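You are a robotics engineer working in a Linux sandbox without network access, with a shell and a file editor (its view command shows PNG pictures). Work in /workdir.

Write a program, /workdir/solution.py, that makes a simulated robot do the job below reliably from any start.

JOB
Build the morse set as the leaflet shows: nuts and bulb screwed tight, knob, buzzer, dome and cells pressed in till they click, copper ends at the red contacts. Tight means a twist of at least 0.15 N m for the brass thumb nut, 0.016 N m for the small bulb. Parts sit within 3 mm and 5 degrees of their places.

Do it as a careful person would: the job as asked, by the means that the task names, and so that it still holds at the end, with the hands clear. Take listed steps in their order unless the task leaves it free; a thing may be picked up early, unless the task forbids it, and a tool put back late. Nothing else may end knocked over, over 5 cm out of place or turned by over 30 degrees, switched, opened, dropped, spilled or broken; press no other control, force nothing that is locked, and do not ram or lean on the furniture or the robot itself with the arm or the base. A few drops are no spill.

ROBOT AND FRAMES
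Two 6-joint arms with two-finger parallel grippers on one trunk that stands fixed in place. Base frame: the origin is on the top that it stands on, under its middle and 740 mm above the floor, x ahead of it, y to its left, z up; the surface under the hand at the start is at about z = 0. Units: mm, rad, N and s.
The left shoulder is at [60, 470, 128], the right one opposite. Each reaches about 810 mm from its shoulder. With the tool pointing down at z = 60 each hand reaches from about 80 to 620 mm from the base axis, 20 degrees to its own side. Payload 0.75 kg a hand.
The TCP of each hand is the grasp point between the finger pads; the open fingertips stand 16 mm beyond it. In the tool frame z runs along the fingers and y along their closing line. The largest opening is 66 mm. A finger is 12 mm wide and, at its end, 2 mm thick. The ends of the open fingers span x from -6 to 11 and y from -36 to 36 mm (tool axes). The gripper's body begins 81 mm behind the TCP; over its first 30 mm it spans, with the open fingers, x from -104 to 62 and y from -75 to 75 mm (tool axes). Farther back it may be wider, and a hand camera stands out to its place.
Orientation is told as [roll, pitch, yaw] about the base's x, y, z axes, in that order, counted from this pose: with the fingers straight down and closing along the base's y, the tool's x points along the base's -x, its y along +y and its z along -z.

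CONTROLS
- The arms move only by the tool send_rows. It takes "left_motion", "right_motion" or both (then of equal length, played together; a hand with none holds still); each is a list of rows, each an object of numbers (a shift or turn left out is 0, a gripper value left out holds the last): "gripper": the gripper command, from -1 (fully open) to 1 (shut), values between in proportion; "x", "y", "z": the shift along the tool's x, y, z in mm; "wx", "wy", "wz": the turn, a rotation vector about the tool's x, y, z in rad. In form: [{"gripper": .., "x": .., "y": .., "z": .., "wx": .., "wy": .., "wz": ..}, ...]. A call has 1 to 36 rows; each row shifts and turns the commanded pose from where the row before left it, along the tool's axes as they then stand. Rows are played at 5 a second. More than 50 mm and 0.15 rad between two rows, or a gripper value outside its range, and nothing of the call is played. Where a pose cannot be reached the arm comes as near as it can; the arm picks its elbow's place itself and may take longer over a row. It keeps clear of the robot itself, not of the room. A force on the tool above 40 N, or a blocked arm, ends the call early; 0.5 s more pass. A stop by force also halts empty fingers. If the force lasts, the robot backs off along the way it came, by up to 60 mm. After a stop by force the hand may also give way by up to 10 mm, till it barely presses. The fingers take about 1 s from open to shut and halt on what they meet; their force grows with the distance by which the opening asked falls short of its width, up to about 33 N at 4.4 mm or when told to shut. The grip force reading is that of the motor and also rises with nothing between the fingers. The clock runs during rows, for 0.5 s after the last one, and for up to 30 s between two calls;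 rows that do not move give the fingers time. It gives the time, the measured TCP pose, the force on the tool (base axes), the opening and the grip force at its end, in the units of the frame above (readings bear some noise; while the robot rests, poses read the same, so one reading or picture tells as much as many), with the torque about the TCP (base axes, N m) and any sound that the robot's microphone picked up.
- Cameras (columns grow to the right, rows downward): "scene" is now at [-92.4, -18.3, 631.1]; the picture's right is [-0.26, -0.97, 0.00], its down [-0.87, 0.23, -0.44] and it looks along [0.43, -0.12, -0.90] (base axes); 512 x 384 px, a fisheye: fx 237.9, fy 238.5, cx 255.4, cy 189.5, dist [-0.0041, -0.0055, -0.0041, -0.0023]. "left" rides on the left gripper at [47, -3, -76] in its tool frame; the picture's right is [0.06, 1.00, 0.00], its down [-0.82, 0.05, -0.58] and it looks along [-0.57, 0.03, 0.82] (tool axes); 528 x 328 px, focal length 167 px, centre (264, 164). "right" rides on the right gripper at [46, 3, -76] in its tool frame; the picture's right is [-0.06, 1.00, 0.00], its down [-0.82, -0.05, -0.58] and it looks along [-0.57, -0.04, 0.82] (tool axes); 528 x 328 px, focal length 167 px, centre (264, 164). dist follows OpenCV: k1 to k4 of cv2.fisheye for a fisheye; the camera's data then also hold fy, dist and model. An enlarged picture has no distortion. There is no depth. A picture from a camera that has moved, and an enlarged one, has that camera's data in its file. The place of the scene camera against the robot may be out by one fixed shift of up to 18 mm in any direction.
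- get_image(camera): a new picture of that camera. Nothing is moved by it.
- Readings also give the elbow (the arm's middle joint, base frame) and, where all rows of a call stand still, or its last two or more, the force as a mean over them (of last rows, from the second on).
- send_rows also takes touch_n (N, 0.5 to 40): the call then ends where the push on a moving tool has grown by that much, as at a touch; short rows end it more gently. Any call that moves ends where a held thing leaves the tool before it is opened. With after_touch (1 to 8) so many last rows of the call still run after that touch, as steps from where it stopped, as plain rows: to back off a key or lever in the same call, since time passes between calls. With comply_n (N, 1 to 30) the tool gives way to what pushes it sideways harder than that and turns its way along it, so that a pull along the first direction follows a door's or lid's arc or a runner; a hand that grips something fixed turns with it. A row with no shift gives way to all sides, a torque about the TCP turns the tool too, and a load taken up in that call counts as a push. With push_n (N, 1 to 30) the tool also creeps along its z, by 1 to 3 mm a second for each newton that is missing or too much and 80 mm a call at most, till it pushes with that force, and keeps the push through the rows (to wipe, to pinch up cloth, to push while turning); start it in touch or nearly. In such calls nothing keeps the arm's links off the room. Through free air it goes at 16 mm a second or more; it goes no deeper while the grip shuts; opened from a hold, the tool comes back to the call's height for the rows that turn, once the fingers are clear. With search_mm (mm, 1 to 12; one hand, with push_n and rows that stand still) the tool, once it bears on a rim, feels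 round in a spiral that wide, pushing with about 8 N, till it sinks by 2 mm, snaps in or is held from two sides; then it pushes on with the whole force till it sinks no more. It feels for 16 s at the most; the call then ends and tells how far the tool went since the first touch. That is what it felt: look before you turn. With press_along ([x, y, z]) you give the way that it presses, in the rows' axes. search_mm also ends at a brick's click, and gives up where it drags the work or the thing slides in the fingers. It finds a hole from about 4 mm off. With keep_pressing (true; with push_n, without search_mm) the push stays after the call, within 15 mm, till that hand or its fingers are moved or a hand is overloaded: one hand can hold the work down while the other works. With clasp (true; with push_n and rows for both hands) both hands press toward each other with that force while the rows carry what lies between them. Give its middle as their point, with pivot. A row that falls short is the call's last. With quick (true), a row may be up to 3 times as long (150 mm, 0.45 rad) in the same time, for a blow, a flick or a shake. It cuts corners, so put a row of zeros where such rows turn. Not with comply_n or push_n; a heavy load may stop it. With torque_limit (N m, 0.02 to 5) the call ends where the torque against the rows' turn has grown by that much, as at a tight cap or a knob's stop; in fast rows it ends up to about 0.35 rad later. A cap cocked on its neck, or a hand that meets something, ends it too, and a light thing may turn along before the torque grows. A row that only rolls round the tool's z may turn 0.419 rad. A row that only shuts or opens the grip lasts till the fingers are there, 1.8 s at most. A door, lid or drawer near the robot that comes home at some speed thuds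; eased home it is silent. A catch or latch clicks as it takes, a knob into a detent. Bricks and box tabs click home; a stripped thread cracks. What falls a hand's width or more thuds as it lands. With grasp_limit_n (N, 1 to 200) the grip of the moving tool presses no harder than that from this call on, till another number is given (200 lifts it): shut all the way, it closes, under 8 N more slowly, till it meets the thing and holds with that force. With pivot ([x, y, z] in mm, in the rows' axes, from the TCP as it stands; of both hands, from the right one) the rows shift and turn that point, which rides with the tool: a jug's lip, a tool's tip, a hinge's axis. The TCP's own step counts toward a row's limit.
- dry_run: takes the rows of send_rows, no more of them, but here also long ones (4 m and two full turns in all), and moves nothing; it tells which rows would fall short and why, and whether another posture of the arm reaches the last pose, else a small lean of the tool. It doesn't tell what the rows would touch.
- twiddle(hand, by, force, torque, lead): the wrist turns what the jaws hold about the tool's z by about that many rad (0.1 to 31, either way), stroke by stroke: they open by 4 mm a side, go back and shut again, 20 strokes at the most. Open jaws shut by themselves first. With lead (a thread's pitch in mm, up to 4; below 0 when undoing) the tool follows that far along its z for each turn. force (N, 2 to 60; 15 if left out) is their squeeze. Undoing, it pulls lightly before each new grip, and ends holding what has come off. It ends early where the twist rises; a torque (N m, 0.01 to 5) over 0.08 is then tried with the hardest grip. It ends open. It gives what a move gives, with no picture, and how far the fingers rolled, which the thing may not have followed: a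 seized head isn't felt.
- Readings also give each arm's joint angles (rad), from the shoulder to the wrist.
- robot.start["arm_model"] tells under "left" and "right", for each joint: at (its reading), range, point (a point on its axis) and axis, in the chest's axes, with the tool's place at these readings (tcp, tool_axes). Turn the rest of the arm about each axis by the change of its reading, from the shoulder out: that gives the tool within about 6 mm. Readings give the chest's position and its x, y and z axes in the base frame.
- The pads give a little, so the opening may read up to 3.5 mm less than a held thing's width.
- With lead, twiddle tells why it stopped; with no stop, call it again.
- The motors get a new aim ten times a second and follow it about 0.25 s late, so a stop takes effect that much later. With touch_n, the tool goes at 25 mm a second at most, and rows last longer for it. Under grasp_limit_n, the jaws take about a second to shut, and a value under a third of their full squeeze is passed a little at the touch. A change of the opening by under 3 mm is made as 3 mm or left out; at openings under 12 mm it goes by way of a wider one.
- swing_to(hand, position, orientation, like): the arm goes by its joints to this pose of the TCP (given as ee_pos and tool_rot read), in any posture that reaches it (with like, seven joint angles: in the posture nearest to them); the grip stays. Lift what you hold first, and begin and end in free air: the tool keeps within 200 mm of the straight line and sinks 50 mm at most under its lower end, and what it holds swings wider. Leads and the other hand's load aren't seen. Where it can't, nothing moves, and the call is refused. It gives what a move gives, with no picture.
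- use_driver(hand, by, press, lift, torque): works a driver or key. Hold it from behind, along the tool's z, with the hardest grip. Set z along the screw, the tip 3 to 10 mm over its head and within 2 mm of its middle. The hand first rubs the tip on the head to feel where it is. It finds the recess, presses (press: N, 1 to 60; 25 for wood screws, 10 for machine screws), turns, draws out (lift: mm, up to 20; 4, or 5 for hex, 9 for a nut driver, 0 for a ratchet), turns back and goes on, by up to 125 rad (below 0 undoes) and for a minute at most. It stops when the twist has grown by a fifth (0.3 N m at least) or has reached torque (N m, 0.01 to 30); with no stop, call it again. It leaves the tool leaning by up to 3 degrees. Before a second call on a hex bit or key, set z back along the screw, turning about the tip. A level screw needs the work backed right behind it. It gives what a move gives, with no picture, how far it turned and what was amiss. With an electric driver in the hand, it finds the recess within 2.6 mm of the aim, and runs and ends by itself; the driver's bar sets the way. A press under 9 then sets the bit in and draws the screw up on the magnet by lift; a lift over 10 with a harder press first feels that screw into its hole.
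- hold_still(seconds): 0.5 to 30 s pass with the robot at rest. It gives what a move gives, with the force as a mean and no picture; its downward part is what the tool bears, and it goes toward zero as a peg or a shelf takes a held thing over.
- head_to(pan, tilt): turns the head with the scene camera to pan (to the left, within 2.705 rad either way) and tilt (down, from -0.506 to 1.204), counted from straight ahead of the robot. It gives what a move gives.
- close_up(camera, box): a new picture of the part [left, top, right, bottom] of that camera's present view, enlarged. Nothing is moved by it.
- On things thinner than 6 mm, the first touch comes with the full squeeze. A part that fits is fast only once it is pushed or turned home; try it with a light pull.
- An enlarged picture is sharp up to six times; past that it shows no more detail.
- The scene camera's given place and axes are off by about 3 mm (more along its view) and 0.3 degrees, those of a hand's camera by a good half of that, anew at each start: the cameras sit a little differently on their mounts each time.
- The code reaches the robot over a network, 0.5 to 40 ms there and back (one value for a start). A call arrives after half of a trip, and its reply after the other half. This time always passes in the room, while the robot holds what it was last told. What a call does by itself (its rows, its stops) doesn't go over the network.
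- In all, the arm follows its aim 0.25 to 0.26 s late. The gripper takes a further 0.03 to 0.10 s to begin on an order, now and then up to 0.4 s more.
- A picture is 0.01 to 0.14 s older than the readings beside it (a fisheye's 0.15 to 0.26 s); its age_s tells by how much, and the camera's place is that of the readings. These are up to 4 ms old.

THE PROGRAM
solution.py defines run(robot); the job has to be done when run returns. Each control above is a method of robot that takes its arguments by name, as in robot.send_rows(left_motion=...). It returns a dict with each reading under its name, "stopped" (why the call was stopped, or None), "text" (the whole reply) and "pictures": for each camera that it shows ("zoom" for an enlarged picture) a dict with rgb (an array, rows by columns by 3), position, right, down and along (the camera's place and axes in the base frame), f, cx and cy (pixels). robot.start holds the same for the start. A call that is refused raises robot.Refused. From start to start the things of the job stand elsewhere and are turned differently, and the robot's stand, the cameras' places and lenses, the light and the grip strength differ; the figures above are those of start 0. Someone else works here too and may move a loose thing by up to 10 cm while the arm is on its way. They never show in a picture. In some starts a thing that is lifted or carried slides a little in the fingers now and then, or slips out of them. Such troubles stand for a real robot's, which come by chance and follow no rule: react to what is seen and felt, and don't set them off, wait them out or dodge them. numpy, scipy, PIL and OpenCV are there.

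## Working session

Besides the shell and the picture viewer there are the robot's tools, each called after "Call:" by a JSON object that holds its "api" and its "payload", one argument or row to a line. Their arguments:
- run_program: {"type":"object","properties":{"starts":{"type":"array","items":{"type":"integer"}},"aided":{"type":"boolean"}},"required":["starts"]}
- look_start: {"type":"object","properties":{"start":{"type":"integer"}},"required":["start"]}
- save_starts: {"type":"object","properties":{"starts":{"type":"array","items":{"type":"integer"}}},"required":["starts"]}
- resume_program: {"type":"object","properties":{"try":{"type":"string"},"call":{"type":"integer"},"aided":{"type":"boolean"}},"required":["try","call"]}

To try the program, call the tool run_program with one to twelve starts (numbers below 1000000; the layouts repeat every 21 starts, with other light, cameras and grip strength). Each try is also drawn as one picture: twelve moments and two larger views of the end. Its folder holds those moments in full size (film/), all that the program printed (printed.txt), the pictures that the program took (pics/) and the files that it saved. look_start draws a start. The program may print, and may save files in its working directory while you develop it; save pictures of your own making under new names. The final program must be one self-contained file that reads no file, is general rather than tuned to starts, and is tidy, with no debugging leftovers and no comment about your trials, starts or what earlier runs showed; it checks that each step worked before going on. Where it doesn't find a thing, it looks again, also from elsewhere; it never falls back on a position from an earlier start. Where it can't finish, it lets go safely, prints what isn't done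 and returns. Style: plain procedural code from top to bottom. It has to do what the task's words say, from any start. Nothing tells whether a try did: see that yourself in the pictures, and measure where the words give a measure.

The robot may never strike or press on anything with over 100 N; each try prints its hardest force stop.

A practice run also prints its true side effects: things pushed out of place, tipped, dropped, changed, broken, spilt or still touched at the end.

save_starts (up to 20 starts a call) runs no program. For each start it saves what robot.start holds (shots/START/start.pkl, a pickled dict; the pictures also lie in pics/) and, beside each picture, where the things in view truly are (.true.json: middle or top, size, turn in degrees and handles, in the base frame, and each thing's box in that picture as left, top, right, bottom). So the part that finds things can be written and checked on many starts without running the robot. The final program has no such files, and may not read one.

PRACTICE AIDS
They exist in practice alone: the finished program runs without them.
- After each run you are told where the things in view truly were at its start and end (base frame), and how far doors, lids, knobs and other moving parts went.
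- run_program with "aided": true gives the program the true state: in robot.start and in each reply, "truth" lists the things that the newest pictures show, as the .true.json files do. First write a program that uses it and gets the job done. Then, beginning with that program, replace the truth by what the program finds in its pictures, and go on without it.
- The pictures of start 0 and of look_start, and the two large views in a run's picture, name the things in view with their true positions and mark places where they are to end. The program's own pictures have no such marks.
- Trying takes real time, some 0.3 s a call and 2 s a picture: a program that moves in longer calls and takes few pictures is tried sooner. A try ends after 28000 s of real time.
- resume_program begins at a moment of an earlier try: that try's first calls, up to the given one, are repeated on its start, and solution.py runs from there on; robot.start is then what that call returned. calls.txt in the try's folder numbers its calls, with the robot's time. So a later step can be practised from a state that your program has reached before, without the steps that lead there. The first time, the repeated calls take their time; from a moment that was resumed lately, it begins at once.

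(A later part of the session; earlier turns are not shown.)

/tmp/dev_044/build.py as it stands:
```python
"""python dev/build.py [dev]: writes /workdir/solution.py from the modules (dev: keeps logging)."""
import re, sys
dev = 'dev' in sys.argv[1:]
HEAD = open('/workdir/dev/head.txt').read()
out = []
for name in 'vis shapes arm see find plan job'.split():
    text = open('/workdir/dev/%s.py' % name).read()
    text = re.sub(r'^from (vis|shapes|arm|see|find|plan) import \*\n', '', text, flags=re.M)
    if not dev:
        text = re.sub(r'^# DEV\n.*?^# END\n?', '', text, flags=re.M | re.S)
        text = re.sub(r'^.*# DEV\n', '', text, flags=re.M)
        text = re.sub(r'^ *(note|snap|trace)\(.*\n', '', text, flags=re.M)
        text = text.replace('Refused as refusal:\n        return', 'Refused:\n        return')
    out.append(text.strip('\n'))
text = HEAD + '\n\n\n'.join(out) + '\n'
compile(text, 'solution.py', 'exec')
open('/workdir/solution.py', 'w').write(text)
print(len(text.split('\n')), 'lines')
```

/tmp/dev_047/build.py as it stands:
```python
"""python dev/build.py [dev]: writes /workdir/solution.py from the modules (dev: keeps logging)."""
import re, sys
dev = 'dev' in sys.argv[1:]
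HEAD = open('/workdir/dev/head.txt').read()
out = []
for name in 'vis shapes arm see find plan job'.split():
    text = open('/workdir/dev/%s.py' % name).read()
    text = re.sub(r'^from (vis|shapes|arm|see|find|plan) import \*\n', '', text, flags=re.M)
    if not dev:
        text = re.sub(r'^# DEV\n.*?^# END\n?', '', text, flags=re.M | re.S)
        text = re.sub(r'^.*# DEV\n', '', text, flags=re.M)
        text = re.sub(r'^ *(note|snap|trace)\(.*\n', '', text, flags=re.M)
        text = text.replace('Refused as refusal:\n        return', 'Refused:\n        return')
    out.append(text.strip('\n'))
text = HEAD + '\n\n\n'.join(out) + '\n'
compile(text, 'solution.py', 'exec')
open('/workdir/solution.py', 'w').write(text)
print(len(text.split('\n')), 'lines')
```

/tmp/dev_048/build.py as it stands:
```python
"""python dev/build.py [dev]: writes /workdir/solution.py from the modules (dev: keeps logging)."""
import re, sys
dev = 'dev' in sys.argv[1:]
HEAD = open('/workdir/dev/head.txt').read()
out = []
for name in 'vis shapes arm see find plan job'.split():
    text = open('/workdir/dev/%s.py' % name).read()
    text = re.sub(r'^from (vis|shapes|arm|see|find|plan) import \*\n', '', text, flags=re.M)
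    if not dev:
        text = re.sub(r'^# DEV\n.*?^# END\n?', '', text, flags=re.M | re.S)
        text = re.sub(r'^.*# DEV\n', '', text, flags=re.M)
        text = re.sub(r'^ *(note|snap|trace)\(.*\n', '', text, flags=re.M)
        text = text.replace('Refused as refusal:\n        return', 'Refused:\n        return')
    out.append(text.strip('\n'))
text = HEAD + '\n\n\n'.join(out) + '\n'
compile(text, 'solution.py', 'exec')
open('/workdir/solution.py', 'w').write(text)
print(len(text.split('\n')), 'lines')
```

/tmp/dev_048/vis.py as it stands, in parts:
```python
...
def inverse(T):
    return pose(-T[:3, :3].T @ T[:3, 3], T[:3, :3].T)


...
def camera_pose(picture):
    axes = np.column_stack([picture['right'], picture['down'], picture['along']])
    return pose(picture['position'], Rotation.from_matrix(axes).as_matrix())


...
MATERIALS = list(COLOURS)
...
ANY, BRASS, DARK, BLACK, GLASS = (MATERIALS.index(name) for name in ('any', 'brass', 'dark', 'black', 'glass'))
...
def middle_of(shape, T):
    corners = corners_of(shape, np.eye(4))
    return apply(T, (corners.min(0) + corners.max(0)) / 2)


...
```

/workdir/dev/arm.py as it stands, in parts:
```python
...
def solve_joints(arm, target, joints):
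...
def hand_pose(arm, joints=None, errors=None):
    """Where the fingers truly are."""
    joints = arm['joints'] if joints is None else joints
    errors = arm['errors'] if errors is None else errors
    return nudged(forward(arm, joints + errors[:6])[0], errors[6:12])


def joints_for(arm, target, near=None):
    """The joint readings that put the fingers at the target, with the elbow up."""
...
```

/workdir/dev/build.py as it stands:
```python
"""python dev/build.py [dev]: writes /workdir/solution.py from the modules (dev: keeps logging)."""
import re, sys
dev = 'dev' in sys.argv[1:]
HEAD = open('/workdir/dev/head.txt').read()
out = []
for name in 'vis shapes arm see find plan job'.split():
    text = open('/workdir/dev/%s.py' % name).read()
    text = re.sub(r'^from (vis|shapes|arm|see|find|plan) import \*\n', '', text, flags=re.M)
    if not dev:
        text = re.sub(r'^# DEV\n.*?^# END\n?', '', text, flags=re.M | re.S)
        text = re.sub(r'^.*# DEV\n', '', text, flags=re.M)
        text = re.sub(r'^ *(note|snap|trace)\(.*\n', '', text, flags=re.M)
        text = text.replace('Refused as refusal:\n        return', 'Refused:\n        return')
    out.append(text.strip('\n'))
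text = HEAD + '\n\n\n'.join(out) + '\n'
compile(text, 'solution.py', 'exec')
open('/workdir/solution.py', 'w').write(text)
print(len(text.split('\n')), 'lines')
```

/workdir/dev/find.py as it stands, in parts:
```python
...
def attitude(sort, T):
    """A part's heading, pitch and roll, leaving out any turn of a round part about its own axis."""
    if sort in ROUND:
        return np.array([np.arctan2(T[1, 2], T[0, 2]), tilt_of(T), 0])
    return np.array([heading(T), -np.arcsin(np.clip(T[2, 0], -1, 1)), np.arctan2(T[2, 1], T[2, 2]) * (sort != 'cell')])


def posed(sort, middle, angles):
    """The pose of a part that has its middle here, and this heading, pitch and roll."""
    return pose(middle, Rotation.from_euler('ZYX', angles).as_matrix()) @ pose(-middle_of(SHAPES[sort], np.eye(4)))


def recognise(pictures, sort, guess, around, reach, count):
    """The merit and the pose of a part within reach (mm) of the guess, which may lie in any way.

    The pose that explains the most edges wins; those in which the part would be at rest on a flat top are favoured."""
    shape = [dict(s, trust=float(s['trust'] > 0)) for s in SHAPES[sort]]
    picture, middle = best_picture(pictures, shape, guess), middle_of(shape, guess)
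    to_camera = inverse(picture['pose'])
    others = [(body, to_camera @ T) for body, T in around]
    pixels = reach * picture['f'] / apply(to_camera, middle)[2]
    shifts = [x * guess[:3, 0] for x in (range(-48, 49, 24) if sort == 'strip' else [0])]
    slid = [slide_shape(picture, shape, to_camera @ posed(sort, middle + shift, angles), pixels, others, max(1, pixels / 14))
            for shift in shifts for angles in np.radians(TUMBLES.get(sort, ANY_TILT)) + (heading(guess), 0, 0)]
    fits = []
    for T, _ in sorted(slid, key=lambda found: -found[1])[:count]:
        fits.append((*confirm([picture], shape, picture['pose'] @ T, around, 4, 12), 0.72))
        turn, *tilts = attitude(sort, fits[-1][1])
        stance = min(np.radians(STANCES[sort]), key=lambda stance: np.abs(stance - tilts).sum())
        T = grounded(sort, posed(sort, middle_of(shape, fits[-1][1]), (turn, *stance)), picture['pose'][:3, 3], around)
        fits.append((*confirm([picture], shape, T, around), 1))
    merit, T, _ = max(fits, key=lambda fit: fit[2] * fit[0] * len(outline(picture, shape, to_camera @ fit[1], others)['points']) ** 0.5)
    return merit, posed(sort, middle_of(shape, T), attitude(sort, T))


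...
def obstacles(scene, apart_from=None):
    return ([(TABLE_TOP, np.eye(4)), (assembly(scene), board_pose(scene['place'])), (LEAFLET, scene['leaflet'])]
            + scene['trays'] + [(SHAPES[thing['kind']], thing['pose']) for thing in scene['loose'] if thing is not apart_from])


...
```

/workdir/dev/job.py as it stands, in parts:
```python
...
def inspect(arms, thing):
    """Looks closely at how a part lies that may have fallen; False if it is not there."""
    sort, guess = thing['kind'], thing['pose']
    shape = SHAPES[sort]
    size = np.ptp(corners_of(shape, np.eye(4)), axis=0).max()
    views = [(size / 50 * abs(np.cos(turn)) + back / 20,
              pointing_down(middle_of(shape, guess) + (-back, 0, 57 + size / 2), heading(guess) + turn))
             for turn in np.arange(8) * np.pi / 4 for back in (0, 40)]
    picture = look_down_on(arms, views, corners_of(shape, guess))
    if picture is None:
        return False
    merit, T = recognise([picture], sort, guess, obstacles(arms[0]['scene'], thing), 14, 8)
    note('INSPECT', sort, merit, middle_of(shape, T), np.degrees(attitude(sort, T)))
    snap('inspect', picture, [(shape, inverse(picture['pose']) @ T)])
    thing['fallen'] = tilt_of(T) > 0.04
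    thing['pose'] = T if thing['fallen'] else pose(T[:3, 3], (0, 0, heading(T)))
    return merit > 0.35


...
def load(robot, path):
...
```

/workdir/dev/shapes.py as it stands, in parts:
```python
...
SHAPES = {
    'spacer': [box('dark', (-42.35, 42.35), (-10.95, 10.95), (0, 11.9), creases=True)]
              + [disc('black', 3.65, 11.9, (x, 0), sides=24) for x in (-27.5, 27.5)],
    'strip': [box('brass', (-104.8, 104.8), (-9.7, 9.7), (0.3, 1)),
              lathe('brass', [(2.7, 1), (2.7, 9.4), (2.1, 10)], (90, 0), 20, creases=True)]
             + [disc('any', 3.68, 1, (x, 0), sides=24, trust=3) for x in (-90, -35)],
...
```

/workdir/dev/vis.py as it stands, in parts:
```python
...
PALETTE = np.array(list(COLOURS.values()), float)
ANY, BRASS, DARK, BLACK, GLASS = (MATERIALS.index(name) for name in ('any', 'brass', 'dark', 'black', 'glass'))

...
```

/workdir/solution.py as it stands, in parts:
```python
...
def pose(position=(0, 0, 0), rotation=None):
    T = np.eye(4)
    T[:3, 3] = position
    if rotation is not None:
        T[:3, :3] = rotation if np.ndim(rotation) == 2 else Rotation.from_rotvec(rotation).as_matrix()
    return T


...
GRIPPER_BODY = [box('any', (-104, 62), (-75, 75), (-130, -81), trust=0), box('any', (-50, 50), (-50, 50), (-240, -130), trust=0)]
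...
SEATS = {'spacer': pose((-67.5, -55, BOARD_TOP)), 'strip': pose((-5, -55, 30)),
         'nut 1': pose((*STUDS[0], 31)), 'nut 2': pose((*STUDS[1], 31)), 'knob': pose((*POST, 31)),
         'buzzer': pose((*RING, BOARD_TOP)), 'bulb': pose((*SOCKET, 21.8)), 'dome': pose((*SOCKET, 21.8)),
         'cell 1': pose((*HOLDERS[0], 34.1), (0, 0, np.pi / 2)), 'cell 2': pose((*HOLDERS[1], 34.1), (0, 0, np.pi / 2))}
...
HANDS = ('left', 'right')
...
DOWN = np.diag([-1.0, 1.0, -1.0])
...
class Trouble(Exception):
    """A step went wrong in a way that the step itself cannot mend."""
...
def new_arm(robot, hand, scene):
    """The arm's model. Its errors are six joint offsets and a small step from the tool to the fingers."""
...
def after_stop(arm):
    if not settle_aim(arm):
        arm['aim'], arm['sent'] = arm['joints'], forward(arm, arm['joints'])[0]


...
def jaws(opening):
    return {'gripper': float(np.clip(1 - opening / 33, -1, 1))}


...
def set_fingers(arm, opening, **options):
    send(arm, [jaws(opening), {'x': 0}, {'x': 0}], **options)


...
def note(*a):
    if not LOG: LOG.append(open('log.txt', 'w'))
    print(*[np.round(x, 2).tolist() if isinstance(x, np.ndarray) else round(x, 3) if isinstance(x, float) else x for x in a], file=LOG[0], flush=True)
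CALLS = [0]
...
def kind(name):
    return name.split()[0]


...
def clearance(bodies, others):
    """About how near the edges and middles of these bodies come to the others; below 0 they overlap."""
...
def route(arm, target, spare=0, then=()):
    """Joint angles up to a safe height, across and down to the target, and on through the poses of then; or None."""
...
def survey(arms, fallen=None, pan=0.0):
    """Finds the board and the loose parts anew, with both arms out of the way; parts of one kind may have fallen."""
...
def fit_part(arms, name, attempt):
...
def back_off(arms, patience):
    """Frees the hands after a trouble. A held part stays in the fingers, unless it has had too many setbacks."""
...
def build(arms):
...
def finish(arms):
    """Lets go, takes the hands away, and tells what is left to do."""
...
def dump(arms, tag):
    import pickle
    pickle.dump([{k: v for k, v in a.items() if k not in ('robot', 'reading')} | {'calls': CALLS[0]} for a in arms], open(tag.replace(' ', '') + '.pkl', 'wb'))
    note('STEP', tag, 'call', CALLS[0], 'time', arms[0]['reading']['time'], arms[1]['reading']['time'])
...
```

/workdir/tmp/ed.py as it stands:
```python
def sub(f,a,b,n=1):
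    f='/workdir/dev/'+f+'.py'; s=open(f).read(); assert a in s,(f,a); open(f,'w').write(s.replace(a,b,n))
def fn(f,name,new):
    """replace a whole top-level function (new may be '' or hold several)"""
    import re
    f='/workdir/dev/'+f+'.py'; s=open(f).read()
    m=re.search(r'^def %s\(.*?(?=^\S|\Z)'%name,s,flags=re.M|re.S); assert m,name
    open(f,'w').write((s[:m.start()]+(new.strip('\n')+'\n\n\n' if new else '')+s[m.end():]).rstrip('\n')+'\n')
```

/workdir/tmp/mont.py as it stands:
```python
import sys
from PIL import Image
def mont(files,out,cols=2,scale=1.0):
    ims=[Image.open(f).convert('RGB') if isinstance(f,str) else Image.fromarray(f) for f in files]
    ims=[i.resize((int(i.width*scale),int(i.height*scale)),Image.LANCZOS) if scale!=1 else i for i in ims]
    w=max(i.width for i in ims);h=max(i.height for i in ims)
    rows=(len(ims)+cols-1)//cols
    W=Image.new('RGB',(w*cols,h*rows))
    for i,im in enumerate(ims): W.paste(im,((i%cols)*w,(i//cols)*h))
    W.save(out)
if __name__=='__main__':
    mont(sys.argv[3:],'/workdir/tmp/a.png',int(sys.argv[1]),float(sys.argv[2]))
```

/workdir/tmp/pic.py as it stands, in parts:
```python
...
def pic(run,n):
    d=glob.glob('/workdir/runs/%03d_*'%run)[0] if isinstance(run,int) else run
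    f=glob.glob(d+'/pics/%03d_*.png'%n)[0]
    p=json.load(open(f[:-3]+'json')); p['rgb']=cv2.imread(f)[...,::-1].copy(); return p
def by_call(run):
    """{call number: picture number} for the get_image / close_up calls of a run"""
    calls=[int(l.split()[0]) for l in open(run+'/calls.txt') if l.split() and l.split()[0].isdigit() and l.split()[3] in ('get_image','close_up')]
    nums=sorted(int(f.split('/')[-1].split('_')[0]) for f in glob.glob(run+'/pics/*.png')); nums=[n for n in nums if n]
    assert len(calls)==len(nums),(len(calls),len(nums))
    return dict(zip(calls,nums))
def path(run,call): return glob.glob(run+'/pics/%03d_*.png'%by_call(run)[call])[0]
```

```bash
cd /workdir && grep -l "TROUBLE" runs/04[345]*/log.txt | while read f; do echo $f; grep -B2 "TROUBLE" $f | cut -c1-260; done | head -70; cat tmp/lg.sh tmp/tr.sh tmp/sum.sh
```

```text
runs/043_start0/log.txt
   #73 l send_rows 31  t 127.3 [152.47, 184.83, 75.5] w 0.0 F [-1.3, 2.1, -1.7] stopped in row 8 (left hand): the held thing left the tool; the commanded pose is now the measured one
   #74 l swing_to 0  t 128.1 [152.68, 184.92, 75.51] w 0.0 F [1.9, -1.6, -0.8]
TROUBLE strip stopped in row 8 (left hand): the held thing left the tool; the commanded pose is now the measured one call 74
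--
      snap 30 strip
  fitted [0.34, 1.39, -0.02, -0.07, -0.25, 2.5]
TROUBLE strip no hand can take the strip where it lies call 91
--
scene nut 0.57 [152.28, 186.44, 4.06] 0.362
scene nut 0.566 [105.82, 185.98, 4.04] 0.429
TROUBLE strip no hand can take the strip where it lies call 104
--
scene nut 0.596 [105.9, 186.04, 4.06] 0.454
scene nut 0.571 [152.33, 186.4, 4.1] 0.252
TROUBLE strip no hand can take the strip where it lies call 111
runs/043_start2/log.txt
board 0.654 [-0.09, -0.21, 0.4, 0.04, -0.09, -0.02] sd [0.09, 0.15, 0.22, 0.14, 0.12, 0.11]
      snap 66 board
TROUBLE nut 1 the board is not where it was call 211
--
board 0.666 [0.21, 0.73, 0.16, 0.02, -0.05, 0.2] sd [0.11, 0.17, 0.27, 0.15, 0.14, 0.13]
      snap 77 board
TROUBLE nut 1 the board is not where it was call 257
--
board 0.672 [0.26, 0.05, 0.1, 0.01, -0.02, 0.21] sd [0.09, 0.14, 0.23, 0.14, 0.13, 0.1]
      snap 88 board
TROUBLE nut 1 the board is not where it was call 302
--
board 0.696 [-0.16, -0.04, 0.39, 0.06, -0.09, -0.1] sd [0.1, 0.15, 0.25, 0.14, 0.14, 0.11]
      snap 99 board
TROUBLE nut 1 the board is not where it was call 347
runs/043_start3/log.txt
board 0.687 [-0.03, -0.09, 0.13, 0.03, -0.02, -0.0] sd [0.17, 0.1, 0.2, 0.14, 0.14, 0.1]
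      snap 100 board
TROUBLE nut 2 the board is not where it was call 324
--
board 0.648 [0.22, 0.06, -0.15, -0.02, 0.04, -0.17] sd [0.09, 0.16, 0.24, 0.15, 0.11, 0.12]
      snap 118 board
TROUBLE knob the board is not where it was call 394
--
board 0.657 [-2.64, 9.25, -0.28, -0.02, 0.01, -0.38] sd [0.1, 0.17, 0.34, 0.15, 0.15, 0.11]
      snap 123 board
TROUBLE knob the board is not where it was call 409
--
board 0.679 [-2.62, 9.38, -0.23, 0.0, 0.0, -0.4] sd [0.09, 0.17, 0.3, 0.15, 0.14, 0.11]
      snap 128 board
TROUBLE knob the board is not where it was call 424
--
board 0.674 [-2.48, 9.4, -0.2, -0.01, -0.0, -0.46] sd [0.09, 0.18, 0.3, 0.15, 0.13, 0.11]
      snap 135 board
TROUBLE knob the board is not where it was call 459
runs/043_start4/log.txt
   #498 r send_rows 13  t 812.5 [153.91, -331.32, 67.4] w 45.9 F [0.4, 1.9, 4.9] right hand out of reach, approached as far as the arm can: row 9 (row 9: the arm would meet the robot's body; short by 3.0 mm and 0.0 rad)
   #499 r swing_to 0  t 813.2 [153.91, -331.42, 67.39] w 45.9 F [-0.5, -1.6, -1.7]
TROUBLE dome the arm could not get there call 499
runs/044_start10/log.txt
      snap 66 nut 1
  fitted [0.92, 1.16, 3.27, -1.69, -0.39, -0.01]
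TROUBLE nut 1 the nut does not sit right call 203
--
      snap 77 nut 1
  fitted [1.02, 1.28, 3.57, -1.39, -0.13, 0.0]
TROUBLE nut 1 the nut does not sit right call 253
runs/044_start11/log.txt
  error [0.16, 0.01, 5.71]
   #421 r send_rows 8  t 673.1 [127.01, -107.18, 82.41] w 28.6 F [2.0, 8.1, 0.9]
TROUBLE knob the knob does not go on call 421
--
  error [0.34, 0.17, 5.67]
#!/bin/bash
# lg.sh RUN FROM_PATTERN [N]: compact log
f=$(ls -d /workdir/runs/$1*|head -1)/log.txt
sed -n "/$2/,\$p" $f | grep -v "snap\|  errors\|swing_to" | sed 's/ sd \[.*//; s/send_rows //; s/, /,/g' | cut -c1-150 | head -${3:-150}
#!/bin/bash
# tr.sh RUN 'trouble pattern' N : compact log before a trouble
f=$(ls -d /workdir/runs/$1*|head -1)/log.txt
grep -v "  errors\|swing_to" $f | sed 's/ sd \[.*//; s/send_rows //; s/, /,/g' | awk '/^      snap/{printf " @%s", $2; next} {printf "\n%s", $0}' | grep -B${3:-8} -m${4:-1} "TROUBLE $2" | cut -c1-170; echo
#!/bin/bash
# sum.sh RUN: one block per start with steps, plans and troubles
for d in /workdir/runs/$1*; do echo "== $(basename $d) $(wc -l < $d/calls.txt) calls"; grep "^PLAN.*relay\|^TROUBLE\|REFUSED\|refused" $d/log.txt | cut -c1-${2:-200}; done
```

```bash
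cd /workdir && grep -h -B3 "TROUBLE.*left the tool" runs/04[345]*/log.txt | cut -c1-200; cat > tmp/x_slip.py <<'E'


import random
def run(robot):
    global send, travel
    scene = {'place': np.array([170.0, 0, -np.pi / 2]), 'leaflet': pose((400, 0, 0)), 'trays': [], 'loose': [],
             'fitted': {}, 'seats': dict(SEATS)}
    arms = [new_arm(robot, hand, scene) for hand in HANDS]
    rnd = random.Random(int(robot.start['left_ee_pos'][0] * 10) + SEED)
    plain_send, plain_travel, dropped = send, travel, set()
    def dropping(arm, rows, **o):
        k = rnd.randrange(0, max(1, min(30, len(rows) - 6)))
        rows = rows[:k + 2]
        rows[k].update(jaws(arm['width'] + 8))
        plain_send(arm, rows, **o)
        plain_send(arm, [jaws(0), {'x': 0}])
        note('DROP', arm['held'][0], k)
        after_stop(arm)
        raise Trouble('forced drop')
    def travelling(arm, target, opening=None):
        global send
        if arm['held'] and arm['held'][0] in DROPS and arm['held'][0] not in dropped:
            dropped.add(arm['held'][0]); send = dropping
        try: plain_travel(arm, target, opening)
        finally: send = plain_send
    travel = travelling
    for name in ORDER:
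        dump(arms, name)
        for attempt in range(3):
            try:
                if attempt:
                    back_off(arms, 2)
                    survey(arms, kind(name), 0.2 * (attempt % 3 - 1))
                    if TRUTH: show_truth(robot, name)
                    if attempt == 1: dump(arms, name + '_')
                elif not scene['loose']:
                    survey(arms)
                fit_part(arms, name, attempt)
                break
            except (Trouble, robot.Refused) as trouble:
                note('TROUBLE', name, trouble, 'call', CALLS[0])
        else:
            print('FAILED', name)
            try: back_off(arms, 0)
            except Trouble: pass
            for arm in arms: arm['errand'] = arm['held'] = None
            if name in ('spacer', 'strip'): break
    finish(arms)
NAMES={'spacer':'spacer block','strip':'brass strip','nut':'brass thumb nut','cell':'round cell','knob':'key knob','buzzer':'buzzer','bulb':'small bulb','dome':'lamp dome'}
def show_truth(robot, name):
    r = robot.get_image(camera='scene'); CALLS[0] += 1
    tr = r.get('truth') or []
    for t in tr['things'] if isinstance(tr, dict) else tr:
        if t['name'] == NAMES[kind(name)]: note('TRUTH', name, t['centre'], 'yaw', t['yaw'], 'tilt', t['tilt'])
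TRUTH = True
E
cat > tmp/slip.sh <<'E'
#!/bin/bash
# slip.sh SEED 'ORDER expr' 'DROPS expr'
python /workdir/dev/build.py dev >/dev/null
cat /workdir/tmp/x_slip.py >> /workdir/solution.py
echo "SEED = $1; ORDER = $2; DROPS = ${3:-ORDER}" >> /workdir/solution.py
E
chmod +x tmp/slip.sh; tmp/slip.sh 0 "['buzzer','bulb','dome','cell 1']"; tail -2 solution.py
```

```text
   #71 l swing_to 0  t 124.7 [163.38, 268.62, 74.92] w 19.0 F [-3.6, 2.9, -3.0]
   #73 l send_rows 31  t 127.3 [152.47, 184.83, 75.5] w 0.0 F [-1.3, 2.1, -1.7] stopped in row 8 (left hand): the held thing left the tool; the commanded pose is now the measured one
   #74 l swing_to 0  t 128.1 [152.68, 184.92, 75.51] w 0.0 F [1.9, -1.6, -0.8]
TROUBLE strip stopped in row 8 (left hand): the held thing left the tool; the commanded pose is now the measured one call 74
--
   #559 l send_rows 3 {'grasp_limit_n': 200} t 805.8 [103.84, 191.73, 26.63] w 24.1 F [-1.2, -0.1, 0.8]
   #560 l send_rows 21  t 808.4 [103.98, 190.22, 44.27] w 0.0 F [1.1, -3.7, 0.4] stopped in row 9 (left hand): the held thing left the tool; the commanded pose is now the measured one
   #561 l swing_to 0  t 809.1 [103.98, 190.22, 44.27] w 0.0 F [0.1, 1.0, -2.6]
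TROUBLE nut 2 stopped in row 9 (left hand): the held thing left the tool; the commanded pose is now the measured one call 561
--
   #212 l send_rows 3 {'grasp_limit_n': 200} t 332.3 [113.02, 187.86, 27.24] w 24.2 F [-0.7, 0.7, 0.6]
   #213 l send_rows 21  t 335.8 [112.51, 187.01, 55.41] w 0.0 F [0.5, -3.6, 1.7] stopped in row 13 (left hand): the held thing left the tool; the commanded pose is now the measured one
   #214 l swing_to 0  t 336.5 [112.41, 187.11, 55.41] w 0.0 F [-0.6, 3.8, -3.4]
TROUBLE nut 2 stopped in row 13 (left hand): the held thing left the tool; the commanded pose is now the measured one call 214
TRUTH = True
SEED = 0; ORDER = ['buzzer','bulb','dome','cell 1']; DROPS = ORDER
```

Call:
{"api": "run_program", "payload": {
  "starts": [2,3],
  "aided": true
}}

```text
start 2: the program ran to its end; ended at 709 s after 387 calls; force stops 0; side effects: none; picture: runs/048_start2/film.png
truly, at the start (base frame, mm): morse board middle [159.0, -10.0, 20.0], turned -89.0 degrees; spacer block middle [231.0, 191.0, 10.0], turned 1.0 degrees; brass strip middle [162.0, 265.0, 21.0], turned 1.0 degrees; brass thumb nut middle [151.0, 189.0, 11.0], turned 91.0 degrees; brass thumb nut middle [105.0, 188.0, 11.0], turned 91.0 degrees; round cell middle [227.0, -235.0, 17.0], turned -92.0 degrees; round cell middle [224.0, -305.0, 17.0], turned 88.0 degrees; key knob middle [60.0, 188.0, 15.0], turned 91.0 degrees; buzzer middle [152.0, -227.0, 14.0], turned 88.0 degrees; lamp dome middle [149.0, -307.0, 23.0], turned 88.0 degrees; morse set leaflet middle [435.0, -4.0, 133.0], turned -90.0 degrees; buzzer parts tray middle [176.0, -268.0, 7.0], turned -92.0 degrees; key parts tray middle [163.0, 225.0, 10.0], turned -89.0 degrees; tape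 measure middle [650.0, -530.0, 33.0], turned -70.0 degrees
truly, at the end (base frame, mm): morse board middle [159.0, -7.0, 20.0], turned -89.0 degrees; spacer block middle [231.0, 191.0, 10.0], turned 1.0 degrees; brass strip middle [162.0, 265.0, 21.0], turned 1.0 degrees; brass thumb nut middle [151.0, 189.0, 11.0], turned 91.0 degrees; brass thumb nut middle [105.0, 188.0, 11.0], turned 91.0 degrees; round cell middle [192.0, 86.0, 35.0], turned -88.0 degrees; round cell middle [224.0, -305.0, 17.0], turned 88.0 degrees; key knob middle [60.0, 188.0, 15.0], turned 91.0 degrees; buzzer middle [199.0, -34.0, 28.0], turned -3.0 degrees; lamp dome middle [201.0, -98.0, 41.0], turned 30.0 degrees; orange t-shirt middle [289.0, 547.0, 31.0], its own corners (two of the hem, then the upper outer ends) [[321.0, 558.0, 9.0], [295.0, 565.0, 1.0], [231.0, 633.0, 1.0], [316.0, 447.0, 2.0]], the middle of its top edge [245.0, 530.0, 2.0], 21% lying open; buzzer parts tray middle [176.0, -268.0, 7.0], turned -92.0 degrees; key parts tray middle [163.0, 225.0, 10.0], turned -89.0 degrees; tape measure middle [650.0, -530.0, 33.0], turned -70.0 degrees; magnifying glass middle [630.0, 560.0, 9.0], turned -65.0 degrees; offcut bin middle [620.0, -680.0, 63.0], turned -90.0 degrees
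Not done: spacer, strip, nut 1, nut 2, knob, cell 2

start 3: the program ran to its end; ended at 691 s after 407 calls; force stops 0; side effects: none; picture: runs/048_start3/film.png
truly, at the start (base frame, mm): morse board middle [158.0, -11.0, 20.0], turned -85.0 degrees; spacer block middle [236.0, 201.0, 10.0], turned 1.0 degrees; brass strip middle [167.0, 275.0, 21.0], turned 1.0 degrees; brass thumb nut middle [156.0, 199.0, 11.0], turned 91.0 degrees; brass thumb nut middle [110.0, 198.0, 11.0], turned 91.0 degrees; round cell middle [227.0, -265.0, 17.0], turned -95.0 degrees; round cell middle [220.0, -335.0, 17.0], turned 85.0 degrees; key knob middle [65.0, 197.0, 15.0], turned 91.0 degrees; buzzer middle [152.0, -253.0, 14.0], turned 85.0 degrees; lamp dome middle [145.0, -333.0, 23.0], turned 85.0 degrees; morse set leaflet middle [448.0, -119.0, 133.0], turned -80.0 degrees; buzzer parts tray middle [174.0, -295.0, 7.0], turned -95.0 degrees; key parts tray middle [167.0, 235.0, 10.0], turned -89.0 degrees; tape measure middle [650.0, -530.0, 33.0], turned -70.0 degrees
truly, at the end (base frame, mm): morse board middle [158.0, -11.0, 20.0], turned -85.0 degrees; spacer block middle [236.0, 201.0, 10.0], turned 1.0 degrees; brass strip middle [167.0, 275.0, 21.0], turned 1.0 degrees; brass thumb nut middle [156.0, 199.0, 11.0], turned 91.0 degrees; brass thumb nut middle [110.0, 198.0, 11.0], turned 91.0 degrees; round cell middle [184.0, 85.0, 34.0], turned 93.0 degrees; round cell middle [220.0, -335.0, 17.0], turned 85.0 degrees; key knob middle [65.0, 197.0, 15.0], turned 91.0 degrees; buzzer middle [200.0, -35.0, 28.0], turned 32.0 degrees; lamp dome middle [206.0, -98.0, 41.0], turned 22.0 degrees; orange t-shirt middle [289.0, 547.0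, 31.0], its own corners (two of the hem, then the upper outer ends) [[321.0, 558.0, 9.0], [295.0, 565.0, 1.0], [231.0, 633.0, 1.0], [316.0, 447.0, 2.0]], the middle of its top edge [245.0, 530.0, 2.0], 21% lying open; buzzer parts tray middle [174.0, -295.0, 7.0], turned -95.0 degrees; key parts tray middle [167.0, 235.0, 10.0], turned -89.0 degrees; tape measure middle [650.0, -530.0, 33.0], turned -70.0 degrees; morse set leaflet middle [448.0, -119.0, 133.0], turned -80.0 degrees; magnifying glass middle [630.0, 560.0, 9.0], turned -65.0 degrees
FAILED bulb
Not done: spacer, strip, nut 1, nut 2, knob, bulb, cell 2
```

```bash
cd /workdir && cat > tmp/ev.sh <<'E'
#!/bin/bash
# ev.sh RUN: events of a drop test
for d in /workdir/runs/$1*; do echo "== $(basename $d)"; grep "^PLAN\|^TROUBLE\|^TRUTH\|^INSPECT\|REFUSED\|refused\|^STEP.*_" $d/log.txt | grep -v "forced drop" | sed 's/, /,/g; s/\.[0-9]*//3g' | cut -c1-${2:-160}; done
E
chmod +x tmp/ev.sh; tmp/ev.sh 048
```

```text
== 048_start2
PLAN buzzer right direct True 18 yaw [0.73,0.88] tilt [0,0] grip [0,0,12] 28
TRUTH buzzer [157.0,-206.0,14] yaw 85 tilt 0
STEP buzzer_ call 56 time 78.0 84.0
INSPECT buzzer 0.931 [154.72,-207,14] [-120,0,0]
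PLAN buzzer right direct True 18 yaw [89.13,0.37] tilt [0,0] grip [0,0,12] 28
PLAN bulb right direct True 18 yaw [0.62,60.32] tilt [0,0] grip [0,0,21] 12
TRUTH bulb [200.0,-101.0,43] yaw 143 tilt 0
STEP bulb_ call 127 time 191.5 197.8
PLAN dome right direct True 18 yaw [0.06,0.56] tilt [0,0] grip [0,0,21] 28
TRUTH dome [176.0,-204.0,23] yaw 86 tilt 0
STEP dome_ call 216 time 350.9 356.9
INSPECT dome 0.0 [210.88,-203,19] [-2,90,0]
INSPECT dome 0.689 [122.28,-225,23] [61,0,0]
PLAN dome right direct True 18 yaw [61.07,1.28] tilt [0,0] grip [0,0,21] 28
PLAN cell 1 right relay 0 True 6 yaw [-1.71,0.45] tilt [0,0] grip [0,0,0] 24
TRUTH cell 1 [163.0,-58.0,31] yaw -90 tilt 3
TRUTH cell 1 [224.0,-305.0,17] yaw 88 tilt 0
STEP cell 1_ call 338 time 607.7 614.4
INSPECT cell 0.74 [162.37,-60,27] [-0,-0,0]
PLAN cell 1 left direct True 18 yaw [-0.6,1.13] tilt [0,0] grip [0,0,0] 24
== 048_start3
PLAN buzzer right direct True 18 yaw [0.34,5.47] tilt [0,0] grip [0,0,12] 28
TRUTH buzzer [152.0,-253.0,14] yaw 78 tilt 0
STEP buzzer_ call 56 time 77.2 82.8
INSPECT buzzer 0.896 [153.47,-253,13] [142,0,0]
PLAN buzzer right direct True 18 yaw [52.39,6.34] tilt [0,0] grip [0,0,12] 28
PLAN bulb right direct True 18 yaw [-1.15,66.36] tilt [0,0] grip [0,0,21] 12
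STEP bulb_ call 133 time 192.3 198.1
INSPECT bulb 0.481 [106.35,-292,9] [-57,162,0]
TROUBLE bulb no hand can take the bulb where it lies call 145
INSPECT bulb 0.272 [101.25,-289,27] [-100,179,0]
INSPECT bulb 0.052 [201.15,82,30] [86,89,0]
INSPECT bulb 0.273 [189.88,-102,31] [78,149,0]
INSPECT bulb 0.332 [104.57,-291,15] [-54,167,0]
INSPECT bulb 0.05 [221.31,-322,24] [-99,179,0]
TROUBLE bulb no bulb is in sight call 248
PLAN dome right direct True 18 yaw [58.59,5.01] tilt [0,0] grip [0,0,21] 28
TRUTH dome [148.0,-333.0,23] yaw 83 tilt 0
STEP dome_ call 290 time 478.0 483.5
INSPECT dome 0.697 [151.3,-332,21] [-112,0,0]
PLAN dome right direct True 18 yaw [67.8,6.46] tilt [0,0] grip [0,0,21] 28
PLAN cell 1 right relay 0 True 6 yaw [-5.89,6.5] tilt [0,0] grip [0,0,0] 24
TRUTH cell 1 [150.0,-21.0,31] yaw 93 tilt 115
TRUTH cell 1 [220.0,-335.0,17] yaw 85 tilt 0
STEP cell 1_ call 363 time 604.5 611.3
INSPECT cell 0.676 [147.87,-22,27] [3,-0,-0]
PLAN cell 1 left direct True 18 yaw [3.19,5.45] tilt [0,0] grip [0,0,0] 24
```

```bash
cd /workdir && cat tmp/sn.py; grep -n "INSPECT" -A1 runs/048_start[23]/log.txt | grep snap | cut -c1-80; grep -n "^scene [a-z]* " runs/048_start2/log.txt | grep "dome"; grep -n "^scene bulb" runs/048_start3/log.txt
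```

```text
import sys,glob
sys.path.insert(0,'/workdir/tmp')
from mont import mont
d=glob.glob('/workdir/runs/%03d_*'%int(sys.argv[1]))[0]
ids=[]
for a in sys.argv[4:]:
    ids+=list(range(int(a.split('-')[0]),int(a.split('-')[1])+1)) if '-' in a else [int(a)]
mont([d+'/snap/%03d.jpg'%i for i in ids],'/workdir/tmp/a.png',int(sys.argv[2]),float(sys.argv[3]))
runs/048_start2/log.txt-104-      snap 18 inspect
runs/048_start2/log.txt-375-      snap 61 inspect
runs/048_start2/log.txt-412-      snap 67 inspect
runs/048_start2/log.txt-516-      snap 85 inspect
runs/048_start3/log.txt-104-      snap 18 inspect
runs/048_start3/log.txt-239-      snap 45 inspect
runs/048_start3/log.txt-264-      snap 49 inspect
runs/048_start3/log.txt-292-      snap 55 inspect
runs/048_start3/log.txt-307-      snap 56 inspect
runs/048_start3/log.txt-314-      snap 57 inspect
runs/048_start3/log.txt-327-      snap 58 inspect
runs/048_start3/log.txt-403-      snap 68 inspect
runs/048_start3/log.txt-510-      snap 86 inspect
19:scene dome 0.812 [149.48, -307.53, 23.0] [0.0, 0.0, 0.0]
79:scene dome 0.81 [149.46, -307.53, 23.0] [0.0, 0.0, 0.0]
195:scene dome 0.814 [149.23, -307.31, 23.0] [0.0, 0.0, 0.0]
350:scene dome 0.795 [175.81, -203.02, 23.01] [-157.51, 0.05, 0.0]
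408:scene dome 0.791 [120.09, -226.8, 23.0] [116.52, 0.0, 0.0]
18:scene bulb 0.841 [99.48, -292.25, 19.01] [0.0, 0.0, 0.0]
78:scene bulb 0.826 [99.57, -292.33, 19.01] [0.0, 0.0, 0.0]
218:scene bulb 0.615 [111.21, -277.74, 10.58] [-52.95, 90.0, 0.0]
257:scene bulb 0.71 [110.74, -276.17, 19.01] [1.96, 0.01, 0.0]
288:scene bulb 0.306 [197.49, 84.52, 36.36] [153.61, 179.99, 0.0]
303:scene bulb 0.439 [195.81, -117.46, 36.43] [33.37, 151.44, 0.0]
310:scene bulb 0.774 [116.46, -274.22, 19.01] [-37.19, 0.01, 0.0]
323:scene bulb 0.36 [232.65, -311.56, 10.58] [175.4, 90.0, 0.0]
377:scene bulb 0.859 [109.88, -276.4, 19.01] [0.0, 0.0, 0.0]
```

```bash
cd /workdir && python tmp/mont.py 3 0.62 runs/048_start3/snap/{045,049,057,043}.jpg runs/048_start2/snap/{061,067}.jpg
```

```text
(no output)
```

View /workdir/tmp/a.png

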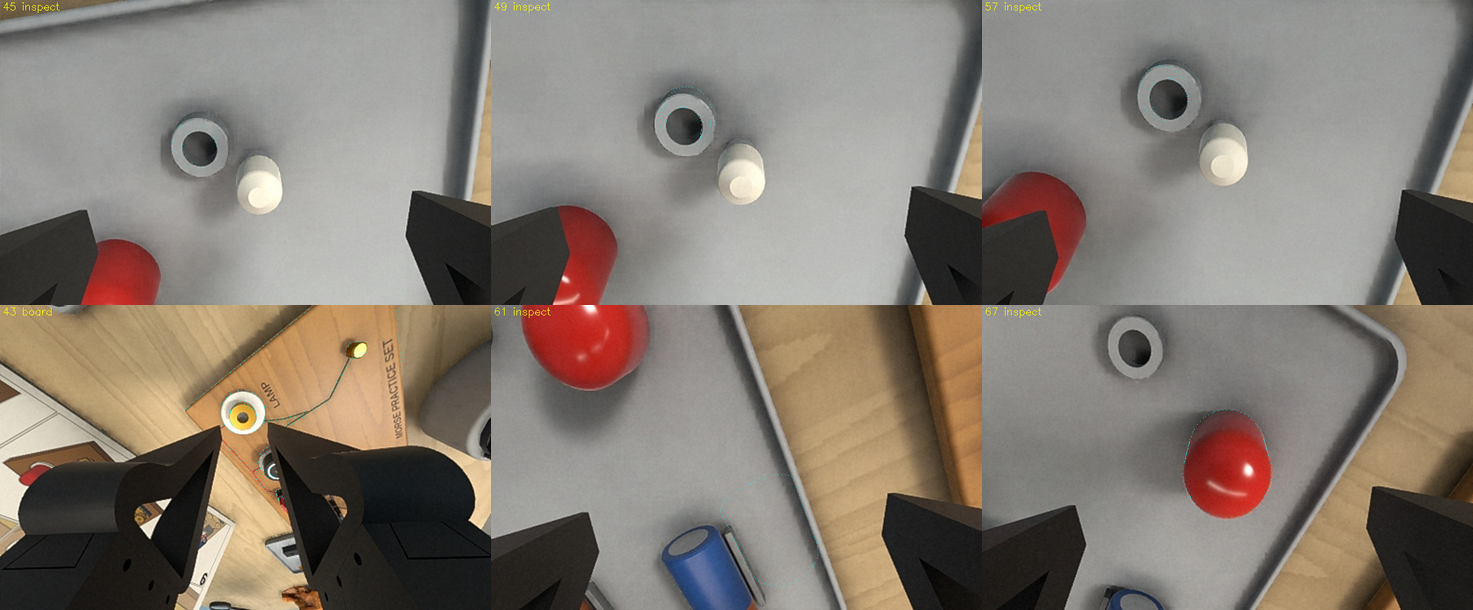

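```bash
cd /workdir && cat tmp/pic.py; python - <<'E'
import sys; sys.path.insert(0,'/workdir/tmp')
from ed import *
sub('job', """    note('INSPECT',""", """    import pickle; pickle.dump((picture, sort, guess, obstacles(arms[0]['scene'], thing)), open('inspect%d.pkl' % CALLS[0], 'wb'))  # DEV
    note('INSPECT',""")
E
sed -n 232,242p runs/048_start3/log.txt | cut -c1-200; sed -n 140,146p runs/048_start3/calls.txt | cut -c1-150
```

```text
import json,glob,cv2,numpy as np
def pic(run,n):
    d=glob.glob('/workdir/runs/%03d_*'%run)[0] if isinstance(run,int) else run
    f=glob.glob(d+'/pics/%03d_*.png'%n)[0]
    p=json.load(open(f[:-3]+'json')); p['rgb']=cv2.imread(f)[...,::-1].copy(); return p
def by_call(run):
    """{call number: picture number} for the get_image / close_up calls of a run"""
    calls=[int(l.split()[0]) for l in open(run+'/calls.txt') if l.split() and l.split()[0].isdigit() and l.split()[3] in ('get_image','close_up')]
    nums=sorted(int(f.split('/')[-1].split('_')[0]) for f in glob.glob(run+'/pics/*.png')); nums=[n for n in nums if n]
    assert len(calls)==len(nums),(len(calls),len(nums))
    return dict(zip(calls,nums))
def path(run,call): return glob.glob(run+'/pics/%03d_*.png'%by_call(run)[call])[0]
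  errors [1.14, -0.44, 0.54, -0.19, -2.13, 1.62] [-0.22, -0.32, -0.01] [-0.05, 0.2, 0.06] [155.1, -11.71] -83.492
bulb 0.254 [-1.87, -0.21, -1.12, -0.02, -0.58, 0.04] sd [0.54, 0.52, 1.34, 1.21, 1.33, 1.49]
      snap 44 bulb
  fitted [-1.87, -0.21, 4.38, -0.02, -0.58, 0.04]
   #142 r swing_to 0  t 222.8 [203.15, -99.25, 83.7] w 30.0 F [1.8, 4.5, 0.3]
   #144 r send_rows 19  t 227.2 [112.04, -276.97, 82.79] w 66.0 F [1.0, 0.2, -1.3]
INSPECT bulb 0.481 [106.35, -292.33, 9.55] [-57.07, 162.9, 0.0]
      snap 45 inspect
TROUBLE bulb no hand can take the bulb where it lies call 145
   #146 l swing_to 0  t 231.2 [289.2, 480.1, 231.0] w 66.0 F [0.8, 0.2, -0.2]
   #147 r swing_to 0  t 231.9 [112.04, -276.96, 82.89] w 66.0 F [-0.3, -1.2, -1.1]
140 221.2 s close_up
141 222.1 s dry_run
142 222.8 s swing_to
143 222.9 s dry_run
144 227.2 s send_rows
145 227.2 s close_up
146 231.2 s swing_to
```

```bash
cd /workdir && cat > tmp/i1.py <<'E'
import sys,glob,pickle,os,time; sys.path[:0]=['/workdir/dev','/workdir/tmp']; os.chdir('/workdir/tmp')
from job import *
from pic import *
run='/workdir/runs/048_start3'
arms=pickle.load(open(run+'/bulb_.pkl','rb')); arm=arms[1]; sc=arm['scene']; sc['loose']=[t for t in sc['loose'] if t['kind']!='bulb']
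bc=by_call(run)
calls=[c for c in bc if 143<c<248]
log=open(run+'/log.txt').read().split('\n')
ims=[]
for c in calls:
    p=pic(run,bc[c])
    if p['position'][2]>200 or abs(p['position'][1]+280)>80 or p['f']<200: continue
    q=solve_joints(arm,camera_pose(p)@inverse(arm['read mount']),joints_for(arm,camera_pose(p)@inverse(arm['read mount'])))
    p['pose']=hand_pose(arm,q)@arm['mount']
    for guess in (posed('bulb',(111,-277.7,10.6),(-0.9,1.57,0)),posed('bulb',(110.7,-276,19),(0,0,0))):
        m,T=recognise([p],'bulb',guess,obstacles(sc),14,8)
        print(c,round(m,2),middle_of(SHAPES['bulb'],T).round(1),np.degrees(attitude('bulb',T)).round())
E
OMP_NUM_THREADS=1 python tmp/i1.py
python - <<'E'
import sys; sys.path.insert(0,'/workdir/tmp')
from ed import *
sub('find', "shape = [dict(s, trust=float(s['trust'] > 0)) for s in SHAPES[sort]]", "shape = [dict(s, trust=float(s['trust'] > 0), material=WHITE if s['material'] == GLASS else s['material']) for s in SHAPES[sort]]")
sub('vis', "ANY, BRASS, DARK, BLACK, GLASS = (MATERIALS.index(name) for name in ('any', 'brass', 'dark', 'black', 'glass'))", "ANY, BRASS, DARK, BLACK, GLASS, WHITE = map(MATERIALS.index, ('any', 'brass', 'dark', 'black', 'glass', 'white'))")
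E
echo; OMP_NUM_THREADS=1 python tmp/i1.py; OMP_NUM_THREADS=1 python tmp/d2.py bulb
```

```text
145 0.51 [ 106.4 -292.2   10.3] [-56. 160.   0.]
145 0.41 [ 104.8 -291.3   16.2] [-53. 160.   0.]
161 0.23 [ 101.4 -288.7   26.2] [-93. 180.   0.]
161 0.47 [ 104.8 -291.2   14.5] [-46. 163.   0.]
227 0.41 [ 105.7 -291.3   10.5] [-56. 168.   0.]
227 0.21 [ 101.9 -288.9   28.9] [-110.  180.    0.]

145 0.59 [ 116.5 -274.5   19.2] [1. 0. 0.]
145 0.57 [ 116.7 -274.6   18.8] [14.  0.  0.]
161 0.52 [ 115.8 -274.4   20. ] [51.  0.  0.]
161 0.43 [ 116.7 -273.7   23.6] [-27. 171.   0.]
227 0.5 [ 116.3 -274.5   19.7] [60.  0.  0.]
227 0.5 [ 116.2 -274.5   20. ] [58.  0.  0.]

bulb 1.4s: 10.2 0.57 89/90(-0,4,3) | 12.0 0.67 90/90(7,3,-1) | 2.2 0.68 89/90(-4,-1,1) | 3.0 0.51 179/180(2,-2,1) | 5.1 0.46 90/90(-2,2,0) | 6.1 0.64 90/111(5,3,0) | 
```

```bash
cd /workdir && python - <<'E'
s=open('tmp/x_slip.py').read()
s=s.replace("""            dropped.add(arm['held'][0]); send = dropping
""","""            dropped.add(arm['held'][0])
            if TUMBLE:
                here = hand_pose(arm)
                for _ in range(20):
                    spot = here[:3, 3] + rnd.random() * (target - here)[:3, 3]; spot[2] = rnd.uniform(75, 95)
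                    T = pose(spot, Rotation.from_euler('ZY', (rnd.uniform(-1.5, 1.5), rnd.choice((-1, 1)) * rnd.uniform(0.6, 1.0))).as_matrix() @ DOWN)
                    if kind(arm['held'][0]) == 'spacer': T = pose(spot, Rotation.from_euler('ZX', (rnd.uniform(-1, 1), rnd.choice((-1, 1)) * 0.8)).as_matrix() @ DOWN)
                    if clearance([(GRIPPER_BODY, T)], obstacles(scene)) > 5 and route(arm, T) is not None: break
                plain_travel(arm, T); set_fingers(arm, 60); set_fingers(arm, 0)
                raise Trouble('forced drop')
            send = dropping
""").replace("TRUTH = True","TRUTH = True; TUMBLE = False")
open('tmp/x_slip.py','w').write(s)
E
tmp/slip.sh 1 "['buzzer','bulb','dome']"; echo "TUMBLE = True" >> solution.py
```

```text
(no output)
```

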